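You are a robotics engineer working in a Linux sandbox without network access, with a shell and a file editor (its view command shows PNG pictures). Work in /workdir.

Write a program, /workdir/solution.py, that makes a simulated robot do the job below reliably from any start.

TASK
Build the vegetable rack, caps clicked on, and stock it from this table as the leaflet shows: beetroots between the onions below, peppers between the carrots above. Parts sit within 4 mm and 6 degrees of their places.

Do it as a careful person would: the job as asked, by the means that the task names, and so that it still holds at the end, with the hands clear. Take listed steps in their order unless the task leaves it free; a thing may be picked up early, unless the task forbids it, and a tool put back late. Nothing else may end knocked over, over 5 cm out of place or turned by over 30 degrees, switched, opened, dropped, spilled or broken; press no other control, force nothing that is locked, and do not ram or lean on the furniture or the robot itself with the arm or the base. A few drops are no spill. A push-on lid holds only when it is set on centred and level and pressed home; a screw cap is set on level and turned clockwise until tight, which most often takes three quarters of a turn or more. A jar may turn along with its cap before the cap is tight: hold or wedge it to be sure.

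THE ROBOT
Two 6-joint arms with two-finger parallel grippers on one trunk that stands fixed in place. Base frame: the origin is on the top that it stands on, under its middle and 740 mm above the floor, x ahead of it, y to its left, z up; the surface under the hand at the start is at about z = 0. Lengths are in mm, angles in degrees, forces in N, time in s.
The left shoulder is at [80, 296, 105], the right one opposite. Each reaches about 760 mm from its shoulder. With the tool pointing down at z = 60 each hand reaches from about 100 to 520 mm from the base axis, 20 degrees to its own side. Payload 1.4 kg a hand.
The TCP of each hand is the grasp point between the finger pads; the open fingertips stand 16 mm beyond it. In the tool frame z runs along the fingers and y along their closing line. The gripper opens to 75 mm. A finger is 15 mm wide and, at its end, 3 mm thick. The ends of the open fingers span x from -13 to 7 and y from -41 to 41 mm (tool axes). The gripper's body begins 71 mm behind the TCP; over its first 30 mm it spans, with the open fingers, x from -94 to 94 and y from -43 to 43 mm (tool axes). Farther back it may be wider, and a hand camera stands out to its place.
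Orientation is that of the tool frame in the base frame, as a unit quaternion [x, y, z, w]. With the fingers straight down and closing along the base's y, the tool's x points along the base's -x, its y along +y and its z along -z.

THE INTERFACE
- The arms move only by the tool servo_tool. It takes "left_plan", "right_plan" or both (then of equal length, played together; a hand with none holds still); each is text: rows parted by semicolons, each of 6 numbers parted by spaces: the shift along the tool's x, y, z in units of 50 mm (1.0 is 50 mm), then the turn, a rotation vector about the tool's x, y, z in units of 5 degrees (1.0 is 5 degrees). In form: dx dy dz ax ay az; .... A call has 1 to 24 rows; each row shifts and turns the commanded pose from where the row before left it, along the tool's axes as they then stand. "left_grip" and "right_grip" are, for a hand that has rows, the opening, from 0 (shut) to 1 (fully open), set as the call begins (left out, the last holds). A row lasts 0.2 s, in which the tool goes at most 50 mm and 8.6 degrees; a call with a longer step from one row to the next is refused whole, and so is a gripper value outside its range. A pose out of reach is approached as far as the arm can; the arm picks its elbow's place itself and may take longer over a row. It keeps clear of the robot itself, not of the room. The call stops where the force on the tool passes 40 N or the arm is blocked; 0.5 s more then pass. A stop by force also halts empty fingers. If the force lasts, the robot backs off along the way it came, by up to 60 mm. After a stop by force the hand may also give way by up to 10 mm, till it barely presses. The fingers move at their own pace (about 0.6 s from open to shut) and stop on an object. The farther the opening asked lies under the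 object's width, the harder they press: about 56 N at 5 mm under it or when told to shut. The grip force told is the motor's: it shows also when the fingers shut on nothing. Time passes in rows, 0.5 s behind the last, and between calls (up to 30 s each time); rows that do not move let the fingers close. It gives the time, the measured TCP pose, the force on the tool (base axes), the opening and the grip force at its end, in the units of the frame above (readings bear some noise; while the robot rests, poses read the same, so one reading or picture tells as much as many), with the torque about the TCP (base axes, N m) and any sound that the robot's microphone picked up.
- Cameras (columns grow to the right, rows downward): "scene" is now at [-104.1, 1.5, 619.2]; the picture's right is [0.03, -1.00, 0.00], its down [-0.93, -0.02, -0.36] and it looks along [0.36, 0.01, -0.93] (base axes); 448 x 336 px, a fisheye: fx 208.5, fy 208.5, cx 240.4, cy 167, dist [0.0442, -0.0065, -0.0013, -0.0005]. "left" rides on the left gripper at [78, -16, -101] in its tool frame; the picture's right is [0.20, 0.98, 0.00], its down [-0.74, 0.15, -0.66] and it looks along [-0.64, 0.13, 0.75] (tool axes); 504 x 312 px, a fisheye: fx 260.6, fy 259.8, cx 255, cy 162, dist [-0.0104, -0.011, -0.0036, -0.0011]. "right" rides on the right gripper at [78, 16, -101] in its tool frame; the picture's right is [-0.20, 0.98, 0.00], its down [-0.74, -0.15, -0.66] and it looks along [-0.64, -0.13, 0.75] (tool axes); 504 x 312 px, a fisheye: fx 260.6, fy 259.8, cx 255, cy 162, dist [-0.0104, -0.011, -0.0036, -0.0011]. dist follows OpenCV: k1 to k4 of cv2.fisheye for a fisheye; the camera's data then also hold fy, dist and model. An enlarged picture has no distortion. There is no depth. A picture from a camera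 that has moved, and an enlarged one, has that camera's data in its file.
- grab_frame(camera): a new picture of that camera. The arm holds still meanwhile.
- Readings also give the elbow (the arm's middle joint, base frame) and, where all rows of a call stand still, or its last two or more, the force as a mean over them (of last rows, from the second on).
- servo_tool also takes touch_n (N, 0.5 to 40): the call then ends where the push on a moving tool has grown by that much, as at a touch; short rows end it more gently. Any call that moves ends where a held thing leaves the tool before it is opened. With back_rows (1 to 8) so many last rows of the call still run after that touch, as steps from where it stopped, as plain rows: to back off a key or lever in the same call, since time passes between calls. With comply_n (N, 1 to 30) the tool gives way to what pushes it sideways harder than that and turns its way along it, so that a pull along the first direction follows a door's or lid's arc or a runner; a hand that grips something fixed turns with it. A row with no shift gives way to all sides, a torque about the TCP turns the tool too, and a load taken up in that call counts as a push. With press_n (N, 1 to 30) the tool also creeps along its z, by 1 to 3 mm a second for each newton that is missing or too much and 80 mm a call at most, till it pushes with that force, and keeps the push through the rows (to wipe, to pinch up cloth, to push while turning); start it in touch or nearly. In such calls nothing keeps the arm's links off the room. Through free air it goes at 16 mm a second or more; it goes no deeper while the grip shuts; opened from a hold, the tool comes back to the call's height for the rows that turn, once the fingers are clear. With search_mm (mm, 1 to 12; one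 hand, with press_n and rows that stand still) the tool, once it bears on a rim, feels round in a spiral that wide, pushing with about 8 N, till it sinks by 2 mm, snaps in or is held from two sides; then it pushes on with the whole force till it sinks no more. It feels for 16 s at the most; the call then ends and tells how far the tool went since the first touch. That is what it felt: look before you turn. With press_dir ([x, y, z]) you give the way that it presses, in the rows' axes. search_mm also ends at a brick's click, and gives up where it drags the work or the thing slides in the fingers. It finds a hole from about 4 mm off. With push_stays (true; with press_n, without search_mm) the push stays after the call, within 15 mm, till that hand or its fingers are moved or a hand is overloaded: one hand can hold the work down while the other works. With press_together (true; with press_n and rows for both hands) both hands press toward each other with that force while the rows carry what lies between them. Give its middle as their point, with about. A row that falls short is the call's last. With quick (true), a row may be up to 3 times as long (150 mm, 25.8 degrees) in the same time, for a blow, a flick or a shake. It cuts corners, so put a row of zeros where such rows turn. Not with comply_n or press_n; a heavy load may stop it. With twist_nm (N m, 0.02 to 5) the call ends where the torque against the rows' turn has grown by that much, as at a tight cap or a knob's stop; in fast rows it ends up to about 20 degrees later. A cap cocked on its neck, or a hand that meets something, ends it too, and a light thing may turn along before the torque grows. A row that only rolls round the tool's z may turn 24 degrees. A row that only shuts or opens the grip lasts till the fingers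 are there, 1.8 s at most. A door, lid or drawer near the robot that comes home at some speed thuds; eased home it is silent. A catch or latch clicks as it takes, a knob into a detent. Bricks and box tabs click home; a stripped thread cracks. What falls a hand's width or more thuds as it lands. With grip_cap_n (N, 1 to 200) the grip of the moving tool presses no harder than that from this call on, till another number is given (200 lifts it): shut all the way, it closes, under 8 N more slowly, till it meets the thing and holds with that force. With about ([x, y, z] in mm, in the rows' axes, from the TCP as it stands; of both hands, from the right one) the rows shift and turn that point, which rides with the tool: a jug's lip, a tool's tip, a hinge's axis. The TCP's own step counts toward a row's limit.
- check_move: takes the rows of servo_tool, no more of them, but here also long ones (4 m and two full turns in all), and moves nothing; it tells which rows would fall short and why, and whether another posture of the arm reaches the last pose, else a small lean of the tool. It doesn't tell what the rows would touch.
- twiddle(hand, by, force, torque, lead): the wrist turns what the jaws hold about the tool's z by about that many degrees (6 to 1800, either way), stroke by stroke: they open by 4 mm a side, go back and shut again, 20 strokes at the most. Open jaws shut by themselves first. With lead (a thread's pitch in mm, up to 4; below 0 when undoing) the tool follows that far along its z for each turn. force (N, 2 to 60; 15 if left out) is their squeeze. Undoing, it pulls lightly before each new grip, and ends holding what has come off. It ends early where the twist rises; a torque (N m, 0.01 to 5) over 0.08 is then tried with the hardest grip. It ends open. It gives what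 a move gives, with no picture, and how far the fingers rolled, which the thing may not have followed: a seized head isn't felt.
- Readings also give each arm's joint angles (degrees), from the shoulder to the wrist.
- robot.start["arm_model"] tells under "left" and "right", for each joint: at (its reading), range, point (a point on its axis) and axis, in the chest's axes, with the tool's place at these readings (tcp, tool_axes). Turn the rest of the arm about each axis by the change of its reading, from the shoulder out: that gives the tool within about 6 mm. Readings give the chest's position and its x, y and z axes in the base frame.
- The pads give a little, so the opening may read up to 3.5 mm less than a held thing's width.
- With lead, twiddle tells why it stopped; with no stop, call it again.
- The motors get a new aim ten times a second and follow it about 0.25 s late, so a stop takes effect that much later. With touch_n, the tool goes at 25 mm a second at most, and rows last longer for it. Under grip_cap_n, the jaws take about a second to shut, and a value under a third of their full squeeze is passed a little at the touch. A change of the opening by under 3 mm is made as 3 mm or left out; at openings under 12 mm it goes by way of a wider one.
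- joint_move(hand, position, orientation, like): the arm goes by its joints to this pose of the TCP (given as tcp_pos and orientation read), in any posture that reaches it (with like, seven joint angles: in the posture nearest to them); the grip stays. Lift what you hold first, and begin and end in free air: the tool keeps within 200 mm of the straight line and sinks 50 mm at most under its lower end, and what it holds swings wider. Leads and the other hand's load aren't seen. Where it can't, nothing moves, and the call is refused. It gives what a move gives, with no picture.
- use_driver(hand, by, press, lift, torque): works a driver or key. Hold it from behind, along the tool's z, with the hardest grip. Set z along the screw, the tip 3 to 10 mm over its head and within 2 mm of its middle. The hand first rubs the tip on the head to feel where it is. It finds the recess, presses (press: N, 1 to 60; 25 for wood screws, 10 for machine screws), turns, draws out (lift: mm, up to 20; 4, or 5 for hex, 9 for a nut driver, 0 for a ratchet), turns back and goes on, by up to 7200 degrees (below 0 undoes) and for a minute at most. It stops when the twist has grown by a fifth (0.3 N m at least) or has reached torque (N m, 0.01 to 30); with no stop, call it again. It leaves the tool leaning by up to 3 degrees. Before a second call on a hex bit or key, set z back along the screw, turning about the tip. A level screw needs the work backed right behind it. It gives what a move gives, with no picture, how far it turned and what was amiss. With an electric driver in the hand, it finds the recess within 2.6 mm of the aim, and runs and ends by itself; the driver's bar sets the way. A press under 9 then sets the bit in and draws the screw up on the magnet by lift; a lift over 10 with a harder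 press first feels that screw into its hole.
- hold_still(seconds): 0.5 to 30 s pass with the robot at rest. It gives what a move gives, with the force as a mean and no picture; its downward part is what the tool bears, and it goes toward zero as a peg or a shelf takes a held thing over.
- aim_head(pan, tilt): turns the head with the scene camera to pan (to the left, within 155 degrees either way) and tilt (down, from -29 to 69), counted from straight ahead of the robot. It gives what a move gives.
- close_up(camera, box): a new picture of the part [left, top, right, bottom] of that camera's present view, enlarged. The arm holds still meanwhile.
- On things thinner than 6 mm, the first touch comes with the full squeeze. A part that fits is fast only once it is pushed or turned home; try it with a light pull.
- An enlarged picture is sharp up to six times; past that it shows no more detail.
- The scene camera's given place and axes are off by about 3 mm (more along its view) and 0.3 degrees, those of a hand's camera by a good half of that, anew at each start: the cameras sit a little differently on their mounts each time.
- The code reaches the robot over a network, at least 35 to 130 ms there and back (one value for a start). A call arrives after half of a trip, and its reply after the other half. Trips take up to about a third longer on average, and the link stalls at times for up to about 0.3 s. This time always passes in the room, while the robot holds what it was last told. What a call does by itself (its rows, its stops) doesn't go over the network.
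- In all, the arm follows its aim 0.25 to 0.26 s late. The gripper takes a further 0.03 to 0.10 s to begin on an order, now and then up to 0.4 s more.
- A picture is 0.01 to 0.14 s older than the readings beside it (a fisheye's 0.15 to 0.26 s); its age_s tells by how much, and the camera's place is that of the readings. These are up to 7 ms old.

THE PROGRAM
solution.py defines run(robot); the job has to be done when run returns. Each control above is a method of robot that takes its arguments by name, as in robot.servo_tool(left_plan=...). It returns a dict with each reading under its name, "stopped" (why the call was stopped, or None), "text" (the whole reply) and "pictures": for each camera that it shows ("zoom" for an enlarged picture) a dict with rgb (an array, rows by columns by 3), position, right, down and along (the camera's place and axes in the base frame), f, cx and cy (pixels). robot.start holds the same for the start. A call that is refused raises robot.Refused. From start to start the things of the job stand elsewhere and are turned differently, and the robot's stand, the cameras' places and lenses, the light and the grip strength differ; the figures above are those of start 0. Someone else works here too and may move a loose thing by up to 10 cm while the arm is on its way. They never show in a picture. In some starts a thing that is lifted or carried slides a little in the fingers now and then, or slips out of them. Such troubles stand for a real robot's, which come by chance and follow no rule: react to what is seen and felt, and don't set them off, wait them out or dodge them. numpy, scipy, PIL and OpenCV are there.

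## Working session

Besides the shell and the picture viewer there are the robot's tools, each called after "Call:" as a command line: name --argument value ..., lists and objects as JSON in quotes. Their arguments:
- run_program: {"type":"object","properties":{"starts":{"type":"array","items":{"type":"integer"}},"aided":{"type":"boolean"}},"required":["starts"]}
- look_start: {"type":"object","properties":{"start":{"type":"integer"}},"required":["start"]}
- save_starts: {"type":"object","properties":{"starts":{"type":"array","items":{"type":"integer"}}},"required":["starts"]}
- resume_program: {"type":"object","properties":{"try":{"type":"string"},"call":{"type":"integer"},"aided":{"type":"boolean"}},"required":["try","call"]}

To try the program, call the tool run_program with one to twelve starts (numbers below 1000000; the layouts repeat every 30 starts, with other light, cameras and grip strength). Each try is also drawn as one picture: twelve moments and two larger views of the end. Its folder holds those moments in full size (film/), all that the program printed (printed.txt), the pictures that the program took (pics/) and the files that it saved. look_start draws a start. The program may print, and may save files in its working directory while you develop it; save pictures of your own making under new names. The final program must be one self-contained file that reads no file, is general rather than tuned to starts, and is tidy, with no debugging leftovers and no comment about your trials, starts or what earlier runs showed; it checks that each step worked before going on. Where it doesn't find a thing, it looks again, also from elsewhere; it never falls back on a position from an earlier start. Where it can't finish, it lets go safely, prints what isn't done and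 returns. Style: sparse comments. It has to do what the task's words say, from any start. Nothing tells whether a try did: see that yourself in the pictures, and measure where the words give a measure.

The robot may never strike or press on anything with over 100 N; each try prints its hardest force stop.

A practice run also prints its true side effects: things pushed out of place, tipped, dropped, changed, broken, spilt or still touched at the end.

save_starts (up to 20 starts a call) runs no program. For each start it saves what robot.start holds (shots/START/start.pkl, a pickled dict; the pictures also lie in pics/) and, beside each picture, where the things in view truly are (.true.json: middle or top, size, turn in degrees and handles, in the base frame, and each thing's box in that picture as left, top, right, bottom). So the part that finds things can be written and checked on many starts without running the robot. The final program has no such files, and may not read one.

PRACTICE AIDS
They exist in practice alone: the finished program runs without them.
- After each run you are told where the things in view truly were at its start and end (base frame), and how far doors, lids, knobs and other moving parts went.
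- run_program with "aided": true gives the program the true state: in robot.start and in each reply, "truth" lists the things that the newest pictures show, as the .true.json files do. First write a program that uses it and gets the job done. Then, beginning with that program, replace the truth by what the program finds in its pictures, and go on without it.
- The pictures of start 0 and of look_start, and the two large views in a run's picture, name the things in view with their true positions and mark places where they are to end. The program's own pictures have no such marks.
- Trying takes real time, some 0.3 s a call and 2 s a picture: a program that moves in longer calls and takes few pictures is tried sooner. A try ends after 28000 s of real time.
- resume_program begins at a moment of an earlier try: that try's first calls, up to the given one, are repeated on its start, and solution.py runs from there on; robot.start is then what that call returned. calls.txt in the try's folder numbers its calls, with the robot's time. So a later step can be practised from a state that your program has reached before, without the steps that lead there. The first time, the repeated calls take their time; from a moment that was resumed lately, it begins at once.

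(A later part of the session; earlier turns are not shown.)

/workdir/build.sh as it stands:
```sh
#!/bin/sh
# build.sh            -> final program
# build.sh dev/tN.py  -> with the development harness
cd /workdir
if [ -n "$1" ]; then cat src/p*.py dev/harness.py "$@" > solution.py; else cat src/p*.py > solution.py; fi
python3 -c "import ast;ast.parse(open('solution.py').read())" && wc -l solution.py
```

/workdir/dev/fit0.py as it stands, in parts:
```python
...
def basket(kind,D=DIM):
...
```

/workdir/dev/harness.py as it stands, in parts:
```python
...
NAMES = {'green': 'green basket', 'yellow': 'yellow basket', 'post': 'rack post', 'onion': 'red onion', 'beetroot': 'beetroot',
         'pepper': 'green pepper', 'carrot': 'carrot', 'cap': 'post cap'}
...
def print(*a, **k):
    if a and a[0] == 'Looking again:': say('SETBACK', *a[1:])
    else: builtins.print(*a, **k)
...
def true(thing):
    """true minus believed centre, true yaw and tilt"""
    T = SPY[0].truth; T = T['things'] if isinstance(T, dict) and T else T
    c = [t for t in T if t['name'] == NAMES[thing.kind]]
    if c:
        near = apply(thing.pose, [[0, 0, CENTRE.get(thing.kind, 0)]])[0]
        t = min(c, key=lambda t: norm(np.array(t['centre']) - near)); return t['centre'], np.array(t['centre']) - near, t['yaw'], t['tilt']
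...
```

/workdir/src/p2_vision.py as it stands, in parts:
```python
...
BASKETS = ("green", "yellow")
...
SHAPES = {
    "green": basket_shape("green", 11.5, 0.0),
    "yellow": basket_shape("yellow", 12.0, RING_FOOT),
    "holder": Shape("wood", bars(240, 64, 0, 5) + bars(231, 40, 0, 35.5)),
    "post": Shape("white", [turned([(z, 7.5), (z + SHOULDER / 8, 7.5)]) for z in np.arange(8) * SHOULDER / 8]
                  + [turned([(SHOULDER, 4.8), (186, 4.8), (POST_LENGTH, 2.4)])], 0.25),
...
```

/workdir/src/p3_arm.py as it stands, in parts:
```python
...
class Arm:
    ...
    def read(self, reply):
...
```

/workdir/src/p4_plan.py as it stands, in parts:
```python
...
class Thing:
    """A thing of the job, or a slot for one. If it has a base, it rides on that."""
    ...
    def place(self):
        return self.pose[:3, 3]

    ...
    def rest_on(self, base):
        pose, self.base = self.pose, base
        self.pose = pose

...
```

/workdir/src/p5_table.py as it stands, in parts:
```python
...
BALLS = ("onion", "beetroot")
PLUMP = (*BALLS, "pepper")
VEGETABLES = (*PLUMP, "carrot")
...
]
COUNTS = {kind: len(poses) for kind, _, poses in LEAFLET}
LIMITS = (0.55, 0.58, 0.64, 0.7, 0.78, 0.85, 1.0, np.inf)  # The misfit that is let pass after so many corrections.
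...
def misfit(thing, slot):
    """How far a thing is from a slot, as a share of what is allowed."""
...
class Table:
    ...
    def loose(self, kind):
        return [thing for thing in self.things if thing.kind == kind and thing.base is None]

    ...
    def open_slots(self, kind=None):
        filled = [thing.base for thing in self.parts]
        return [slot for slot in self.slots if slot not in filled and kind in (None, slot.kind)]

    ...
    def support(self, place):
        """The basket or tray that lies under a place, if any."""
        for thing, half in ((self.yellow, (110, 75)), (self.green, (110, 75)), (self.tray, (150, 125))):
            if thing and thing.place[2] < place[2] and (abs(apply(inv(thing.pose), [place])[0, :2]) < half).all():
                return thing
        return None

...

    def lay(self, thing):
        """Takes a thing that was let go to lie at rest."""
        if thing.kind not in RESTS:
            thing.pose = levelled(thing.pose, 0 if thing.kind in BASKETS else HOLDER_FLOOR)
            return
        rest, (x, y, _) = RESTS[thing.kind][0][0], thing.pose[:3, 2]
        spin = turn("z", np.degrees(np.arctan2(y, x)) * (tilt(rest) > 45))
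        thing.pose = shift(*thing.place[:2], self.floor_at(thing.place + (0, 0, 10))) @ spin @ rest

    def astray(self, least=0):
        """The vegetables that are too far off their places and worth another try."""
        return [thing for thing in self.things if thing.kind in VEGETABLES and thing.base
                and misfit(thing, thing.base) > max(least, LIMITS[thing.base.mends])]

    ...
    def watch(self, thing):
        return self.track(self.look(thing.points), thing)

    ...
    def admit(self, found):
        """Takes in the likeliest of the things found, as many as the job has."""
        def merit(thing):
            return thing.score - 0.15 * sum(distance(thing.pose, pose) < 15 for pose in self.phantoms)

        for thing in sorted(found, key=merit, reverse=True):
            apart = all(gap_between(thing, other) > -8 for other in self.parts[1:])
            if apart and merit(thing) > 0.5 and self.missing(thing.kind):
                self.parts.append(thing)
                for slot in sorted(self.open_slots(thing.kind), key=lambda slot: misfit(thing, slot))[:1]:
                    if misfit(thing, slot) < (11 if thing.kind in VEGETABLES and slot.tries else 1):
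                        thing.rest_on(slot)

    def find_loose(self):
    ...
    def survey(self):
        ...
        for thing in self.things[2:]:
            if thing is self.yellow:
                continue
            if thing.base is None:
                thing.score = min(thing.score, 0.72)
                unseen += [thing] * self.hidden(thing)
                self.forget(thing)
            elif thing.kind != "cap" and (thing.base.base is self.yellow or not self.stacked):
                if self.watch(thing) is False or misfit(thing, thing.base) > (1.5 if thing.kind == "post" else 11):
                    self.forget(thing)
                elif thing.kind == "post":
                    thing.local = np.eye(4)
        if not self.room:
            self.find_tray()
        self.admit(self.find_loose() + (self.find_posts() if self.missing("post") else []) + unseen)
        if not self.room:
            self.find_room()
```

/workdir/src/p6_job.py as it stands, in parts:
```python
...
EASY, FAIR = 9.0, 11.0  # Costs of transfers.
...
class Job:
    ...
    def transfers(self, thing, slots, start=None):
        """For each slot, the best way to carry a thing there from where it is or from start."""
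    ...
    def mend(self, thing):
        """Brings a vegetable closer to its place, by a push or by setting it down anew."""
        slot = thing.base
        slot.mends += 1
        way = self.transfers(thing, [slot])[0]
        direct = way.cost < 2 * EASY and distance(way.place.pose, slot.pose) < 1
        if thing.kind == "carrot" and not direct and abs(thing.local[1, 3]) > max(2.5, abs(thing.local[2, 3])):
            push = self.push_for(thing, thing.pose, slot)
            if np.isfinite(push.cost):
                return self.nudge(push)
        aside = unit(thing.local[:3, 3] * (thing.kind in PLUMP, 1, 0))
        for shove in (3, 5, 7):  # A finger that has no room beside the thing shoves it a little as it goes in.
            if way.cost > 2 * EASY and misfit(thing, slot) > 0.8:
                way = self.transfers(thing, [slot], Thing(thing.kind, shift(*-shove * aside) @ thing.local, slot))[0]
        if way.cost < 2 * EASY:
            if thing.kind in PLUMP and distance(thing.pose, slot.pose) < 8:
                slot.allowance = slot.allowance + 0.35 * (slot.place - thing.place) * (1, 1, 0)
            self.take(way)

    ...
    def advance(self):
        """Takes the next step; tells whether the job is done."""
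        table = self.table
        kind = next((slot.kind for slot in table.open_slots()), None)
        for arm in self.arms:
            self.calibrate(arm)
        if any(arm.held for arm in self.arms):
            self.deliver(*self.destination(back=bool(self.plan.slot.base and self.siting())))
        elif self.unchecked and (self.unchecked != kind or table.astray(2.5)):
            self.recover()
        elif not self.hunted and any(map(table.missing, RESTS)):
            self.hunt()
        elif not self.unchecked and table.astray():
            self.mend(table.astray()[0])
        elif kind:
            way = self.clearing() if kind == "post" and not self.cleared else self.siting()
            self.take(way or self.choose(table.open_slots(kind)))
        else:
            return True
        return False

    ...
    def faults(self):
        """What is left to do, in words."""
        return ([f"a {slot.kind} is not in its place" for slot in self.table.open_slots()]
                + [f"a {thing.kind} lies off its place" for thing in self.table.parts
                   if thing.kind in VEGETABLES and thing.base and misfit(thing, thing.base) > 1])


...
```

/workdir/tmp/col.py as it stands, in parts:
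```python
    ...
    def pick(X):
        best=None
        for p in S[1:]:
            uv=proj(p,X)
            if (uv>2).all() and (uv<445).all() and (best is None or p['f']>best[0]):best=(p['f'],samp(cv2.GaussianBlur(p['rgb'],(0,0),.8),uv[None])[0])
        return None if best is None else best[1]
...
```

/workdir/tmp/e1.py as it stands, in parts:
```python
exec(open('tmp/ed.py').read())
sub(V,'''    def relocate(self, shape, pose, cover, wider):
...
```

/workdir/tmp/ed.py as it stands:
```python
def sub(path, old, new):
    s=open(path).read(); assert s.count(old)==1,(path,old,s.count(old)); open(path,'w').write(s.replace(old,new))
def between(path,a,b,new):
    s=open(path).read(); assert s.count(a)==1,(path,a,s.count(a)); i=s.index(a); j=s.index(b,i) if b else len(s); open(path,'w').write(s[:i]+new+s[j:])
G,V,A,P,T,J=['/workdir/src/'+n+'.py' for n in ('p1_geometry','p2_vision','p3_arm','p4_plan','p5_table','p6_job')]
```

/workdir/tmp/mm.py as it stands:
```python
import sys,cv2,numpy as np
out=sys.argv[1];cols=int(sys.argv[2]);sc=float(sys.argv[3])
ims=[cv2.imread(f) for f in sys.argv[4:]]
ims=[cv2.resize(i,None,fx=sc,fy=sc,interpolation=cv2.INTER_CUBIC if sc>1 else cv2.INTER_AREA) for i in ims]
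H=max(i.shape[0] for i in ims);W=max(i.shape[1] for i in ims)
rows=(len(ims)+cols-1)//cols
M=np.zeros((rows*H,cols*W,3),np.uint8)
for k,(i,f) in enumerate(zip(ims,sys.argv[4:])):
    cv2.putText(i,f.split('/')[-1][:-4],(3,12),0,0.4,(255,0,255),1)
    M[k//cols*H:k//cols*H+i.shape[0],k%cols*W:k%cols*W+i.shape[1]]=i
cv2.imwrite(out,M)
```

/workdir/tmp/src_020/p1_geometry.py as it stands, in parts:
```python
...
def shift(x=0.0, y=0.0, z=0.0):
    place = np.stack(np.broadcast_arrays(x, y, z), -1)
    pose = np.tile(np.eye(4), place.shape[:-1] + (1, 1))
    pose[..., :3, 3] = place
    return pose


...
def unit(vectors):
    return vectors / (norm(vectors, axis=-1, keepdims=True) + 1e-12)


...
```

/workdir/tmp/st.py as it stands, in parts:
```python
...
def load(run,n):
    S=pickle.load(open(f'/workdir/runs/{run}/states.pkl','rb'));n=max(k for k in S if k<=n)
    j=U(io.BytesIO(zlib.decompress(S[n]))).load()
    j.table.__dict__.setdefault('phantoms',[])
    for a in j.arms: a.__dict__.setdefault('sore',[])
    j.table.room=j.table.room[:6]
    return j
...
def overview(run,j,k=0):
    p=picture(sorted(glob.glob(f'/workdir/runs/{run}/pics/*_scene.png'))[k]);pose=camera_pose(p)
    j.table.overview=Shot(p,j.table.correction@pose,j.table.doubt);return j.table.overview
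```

```bash
cd /workdir; grep -A40 "^\[271 453s\] RECOVER" runs/030_start155/log.txt | grep -v fit | cut -c1-170 | head -30; sed -n '/^\[293/p' runs/030_start155/log.txt | grep -E "onion|beet|green" | head -12| cut -c1-170; ls runs/030_start155/f27* runs/030_start155/f28*
```

```text
[271 453s] RECOVER
[273 454s]    fingers 12.0 -> 12.0 0.1
[276 464s]    route right 1 0.0s gaps [53.7 76.5]
[293 472s]    green (173.2 -14.8 -0.0 h111.5 t0.0) 1.00
[293 472s]    holder (320.7 479.4 -0.0 h179.5 t0.0) 1.00
[293 472s]    yellow (419.3 311.9 0.0 h169.7 t0.0) 1.00
[293 472s]    carrot (469.3 37.6 14.0 h-95.7 t90.0) 0.97
[293 472s]    carrot (392.8 38.0 14.0 h79.8 t90.0) 0.95
[293 472s]    pepper (322.6 -213.3 42.0 h0.0 t0.0) 0.94
[293 472s]    beetroot (205.0 39.8 27.0 h0.0 t0.0) 0.93
[293 472s]    cap (433.6 -100.3 0.0 h0.0 t0.0) 0.92
[293 472s]    pepper (236.9 -390.7 42.0 h0.0 t0.0) 0.92
[293 472s]    post (230.7 480.3 6.0 h179.5 t0.0) 0.92
[293 472s]    cap (481.8 -84.2 0.0 h0.0 t0.0) 0.91
[293 472s]    post (290.7 479.7 6.0 h179.5 t0.0) 0.89
[293 472s]    cap (519.9 166.5 0.0 h0.0 t0.0) 0.89
[293 472s]    beetroot (422.3 -203.4 27.0 h0.0 t0.0) 0.89
[293 472s]    cap (417.6 146.5 0.0 h0.0 t0.0) 0.88
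[293 472s]    post (350.7 479.2 6.0 h179.5 t0.0) 0.81
[293 472s]    post (410.7 478.6 6.0 h179.5 t0.0) 0.78
[293 472s]    tray (332.0 -300.0 0.0 h4.5 t0.0) 1.00
[293 472s]    room [array([840.,   0.,   0.]), array([   0. , -570.7,    0. ]), array([ 627.3, -170. ,  119.9])] missing {}
[293 472s] SNAP 293
[293 472s] SNAP 293
[293 472s] SNAP 293
[293 472s] SNAP 293
[293 472s]    green (173.2 -14.8 -0.0 h111.5 t0.0) 1.00
[293 472s]    onion (245.8 -74.4 29.0 h0.1 t0.1) 0.98 placed [ -9.  -11.6   0.1] misfit 3.78 TRUE (array([-11.3, -11.8,   0. ]), -166.0, 21)
[293 472s]    onion (115.0 41.5 29.0 h0.0 t0.0) 0.94 placed [ 0.8 -0.5 -0. ] misfit 0.34 TRUE (array([ 2. , -0.6,  0. ]), 137.0, 16)
[293 472s]    onion (168.8 73.3 29.0 h-0.0 t0.0) 0.93 placed [10.7  5.8 -0. ] misfit 3.13 TRUE (array([10.8,  6.6,  0. ]), -89.0, 17)
[293 472s]    onion (169.6 -95.2 29.0 h0.1 t0.1) 0.92 placed [-0.5 -1.2  0. ] misfit 0.41 TRUE (array([ 0.3, -0.3,  0. ]), 147.0, 16)
[293 472s]    beetroot (205.0 39.8 27.0 h0.0 t0.0) 0.93
[293 472s]    beetroot (422.3 -203.4 27.0 h0.0 t0.0) 0.89
[293 472s] MEND onion [ -9.  -11.6   0.1] misfit 3.78 0 TRUE (array([-11.3, -11.8,   0. ]), -166.0, 21)
[293 472s] MEND onion [ -9.  -11.6   0.1] misfit 3.78 1 TRUE (array([-11.3, -11.8,   0. ]), -166.0, 21)
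[293 472s] MEND onion [ -9.  -11.6   0.1] misfit 3.78 2 TRUE (array([-11.3, -11.8,   0. ]), -166.0, 21)
[293 472s] MEND onion [ -9.  -11.6   0.1] misfit 3.78 3 TRUE (array([-11.3, -11.8,   0. ]), -166.0, 21)
[293 472s] MEND onion [ -9.  -11.6   0.1] misfit 3.78 4 TRUE (array([-11.3, -11.8,   0. ]), -166.0, 21)
runs/030_start155/f280_green.jpg
runs/030_start155/f281_yellow.jpg
runs/030_start155/f282_holder.jpg
runs/030_start155/f283_onion.jpg
runs/030_start155/f284_onion.jpg
runs/030_start155/f285_onion.jpg
runs/030_start155/f286_onion.jpgls: cannot access 'runs/030_start155/f27*': No such file or directory
```

```bash
cd /workdir; python3 tmp/mm.py tmp/o.png 2 1 runs/030_start155/f280_green.jpg runs/030_start155/f283_onion.jpg
```

```text
(no output)
```

View /workdir/tmp/o.png

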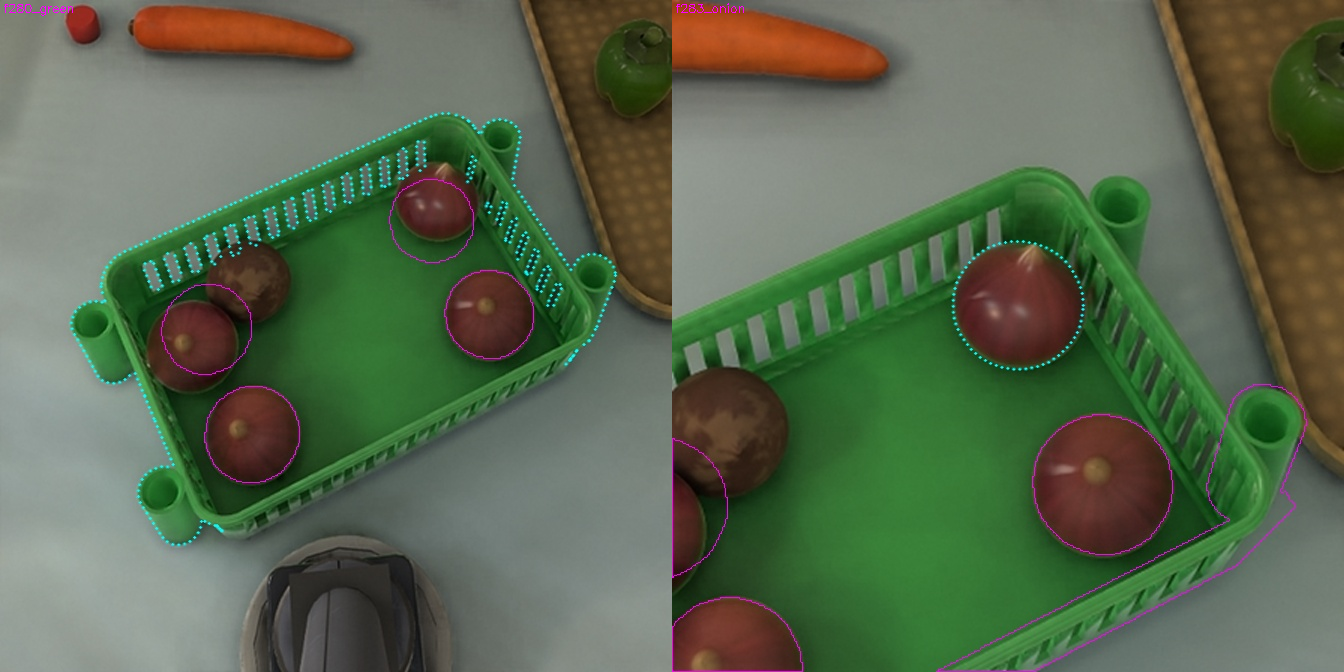

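```bash
cd /workdir; cat > tmp/t1.py <<'EOF'
exec(open('tmp/st.py').read())
j=load('030_start155',292);
S=pickle.load(open('runs/030_start155/states.pkl','rb'));print(sorted(S))
j=load('030_start155',293);T=j.table;overview('030_start155',j)
b=[t for t in T.loose('beetroot') if t.place[1]>0][0]
b.rest_on(min(T.open_slots('beetroot'),key=lambda s:misfit(b,s)))
for t in T.things:
    if t.kind in BALLS and t.base and misfit(t,t.base)>1:
        slot=t.base;aside=unit(t.local[:3,3]*(1,1,0));print(t.kind,t.local[:3,3])
        for shove in (0,3,5,7,10,13,16):
            w=j.transfers(t,[slot],Thing(t.kind,shift(*-shove*aside)@t.local,slot))[0]
            print('  ',shove,round(w.cost,1),w.pick and round(w.pick.cost,1))
EOF
python3 tmp/t1.py
```

```text
[6, 96, 107, 115, 133, 142, 157, 165, 179, 187, 200, 217, 225, 241, 258, 266, 271, 293, 301, 319, 337, 353, 369, 385, 401, 417]
onion [ -9.  -11.6   0.1]
   0 inf None
   3 inf None
   5 inf None
   7 inf None
   10 10.9 8.0
   13 7.9 5.1
   16 5.9 3.1
onion [10.7  5.8 -0. ]
   0 inf None
   3 inf None
   5 inf None
   7 inf None
   10 inf None
   13 inf None
   16 inf None
beetroot [ 39.2 -15.7  -0. ]
   0 10.0 9.0
   3 8.3 7.3
   5 7.2 6.2
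   7 6.2 5.2
   10 4.9 3.9
   13 3.9 3.0
   16 3.3 2.3
```

```bash
cd /workdir; cat > tmp/e2.py <<'EOF'
exec(open('tmp/ed.py').read())
sub(T,'''                    if misfit(thing, slot) < (11 if thing.kind in VEGETABLES and slot.tries else 1):
                        thing.rest_on(slot)
''','''                    if self.fills(thing, slot):
                        thing.rest_on(slot)
''')
sub(T,'''                if self.watch(thing) is False or misfit(thing, thing.base) > (1.5 if thing.kind == "post" else 11):
''','''                if self.watch(thing) is False or not self.fills(thing, thing.base, 1.5):
''')
sub(T,'''    def lay(self, thing):''','''    def fills(self, thing, slot, limit=1):
        """Whether a thing counts as put into a slot; a vegetable does anywhere in the right basket."""
        return self.support(thing.place) is slot.base if thing.kind in VEGETABLES else misfit(thing, slot) < limit

    def lay(self, thing):''')
sub(J,'''        aside = unit(thing.local[:3, 3] * (thing.kind in PLUMP, 1, 0))
        for shove in (3, 5, 7):  # A finger that has no room beside the thing shoves it a little as it goes in.
            if way.cost > 2 * EASY and misfit(thing, slot) > 0.8:
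''','''        aside, off = unit(thing.local[:3, 3] * (thing.kind in PLUMP, 1, 0)), misfit(thing, slot)
        # A finger that has no room beside the thing shoves it a little as it goes in.
        for shove in np.arange(3, min(4 * off + 4, 14), 2):
            if way.cost > 2 * EASY and off > 0.8:
''')
sub(J,'''            self.mend(table.astray()[0])''','''            self.mend(min(table.astray(), key=lambda thing: thing.base.mends))''')
sub(J,'''        return ([f"a {slot.kind} is not in its place" for slot in self.table.open_slots()]
                + [f"a {thing.kind} lies off its place" for thing in self.table.parts''','''        return ([f"one {slot.kind} part is not put in" for slot in self.table.open_slots()]
                + [f"one {thing.kind} lies off its place" for thing in self.table.parts''')
EOF
python3 tmp/e2.py; grep -n "def faults" -A8 src/p6_job.py; grep -n "Setback(f\"" src/*.py | cut -c1-160
```

```text
559:    def faults(self):
560-        """What is left to do, in words."""
561-        return ([f"one {slot.kind} part is not put in" for slot in self.table.open_slots()]
562-                + [f"one {thing.kind} lies off its place" for thing in self.table.parts
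563-                   if thing.kind in VEGETABLES and thing.base and misfit(thing, thing.base) > 1])
564-
565-
566-def run(robot):
567-    job = Job(robot)
src/p5_table.py:230:            raise Setback(f"the {kind} part is not to be seen")
src/p6_job.py:98:            raise Setback(f"the {basket.kind} basket is not where it was")
src/p6_job.py:269:            raise Setback(f"a {kind} is not to be found")
src/p6_job.py:278:            raise Setback(f"no way to move a {kind}")
src/p6_job.py:290:            raise Setback(f"the {thing.kind} is not where it was")
src/p6_job.py:308:            raise Setback(f"the fingers missed the {thing.kind}")
src/p6_job.py:319:            raise Setback(f"something came along with the {thing.kind}")
src/p6_job.py:377:        raise Setback(f"the {arm.held.kind} doesn't go home")
src/p6_job.py:424:        raise Setback(f"no place for the {thing.kind}")
src/p6_job.py:457:            raise Setback(f"the {part.kind} doesn't sit right")
```

```bash
cd /workdir; cat > tmp/e3.py <<'EOF'
exec(open('tmp/ed.py').read())
sub(T,'''COUNTS = {''','''NAMES = {kind: kind + " basket" * (kind in BASKETS) for kind in SHAPES}
COUNTS = {''')
sub(T,'f"the {kind} part is not to be seen"','f"the {NAMES[kind]} is not to be seen"')
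sub(J,'f"a {kind} is not to be found"','f"the next {kind} is not to be found"')
sub(J,'f"no way to move a {kind}"','f"no way to move the next {NAMES[kind]}"')
sub(J,'f"the {thing.kind} is not where it was"','f"the {NAMES[thing.kind]} is not where it was"')
sub(J,'missed the {thing.kind}"','missed the {NAMES[thing.kind]}"')
sub(J,'along with the {thing.kind}"','along with the {NAMES[thing.kind]}"')
sub(J,'the {arm.held.kind} doesn','the {NAMES[arm.held.kind]} doesn')
sub(J,'no place for the {thing.kind}"','no place for the {NAMES[thing.kind]}"')
sub(J,'the {part.kind} doesn','the {NAMES[part.kind]} doesn')
sub(J,'f"one {slot.kind} part is not put in"','f"one {NAMES[slot.kind]} is missing from the rack"')
EOF
python3 tmp/e3.py; sed -i 's/^NAMES = /TRUENAMES = /; s/NAMES\[thing.kind\]\]/TRUENAMES[thing.kind]]/' dev/harness.py; grep -n NAMES dev/*.py | cut -c1-140; ./build.sh dev/stress.py
```

```text
dev/harness.py:7:TRUENAMES = {'green': 'green basket', 'yellow': 'yellow basket', 'post': 'rack post', 'onion': 'red onion', 'beetroot': 'be
dev/harness.py:120:    c = [t for t in T if t['name'] == TRUENAMES[thing.kind]]
2378 solution.py
```

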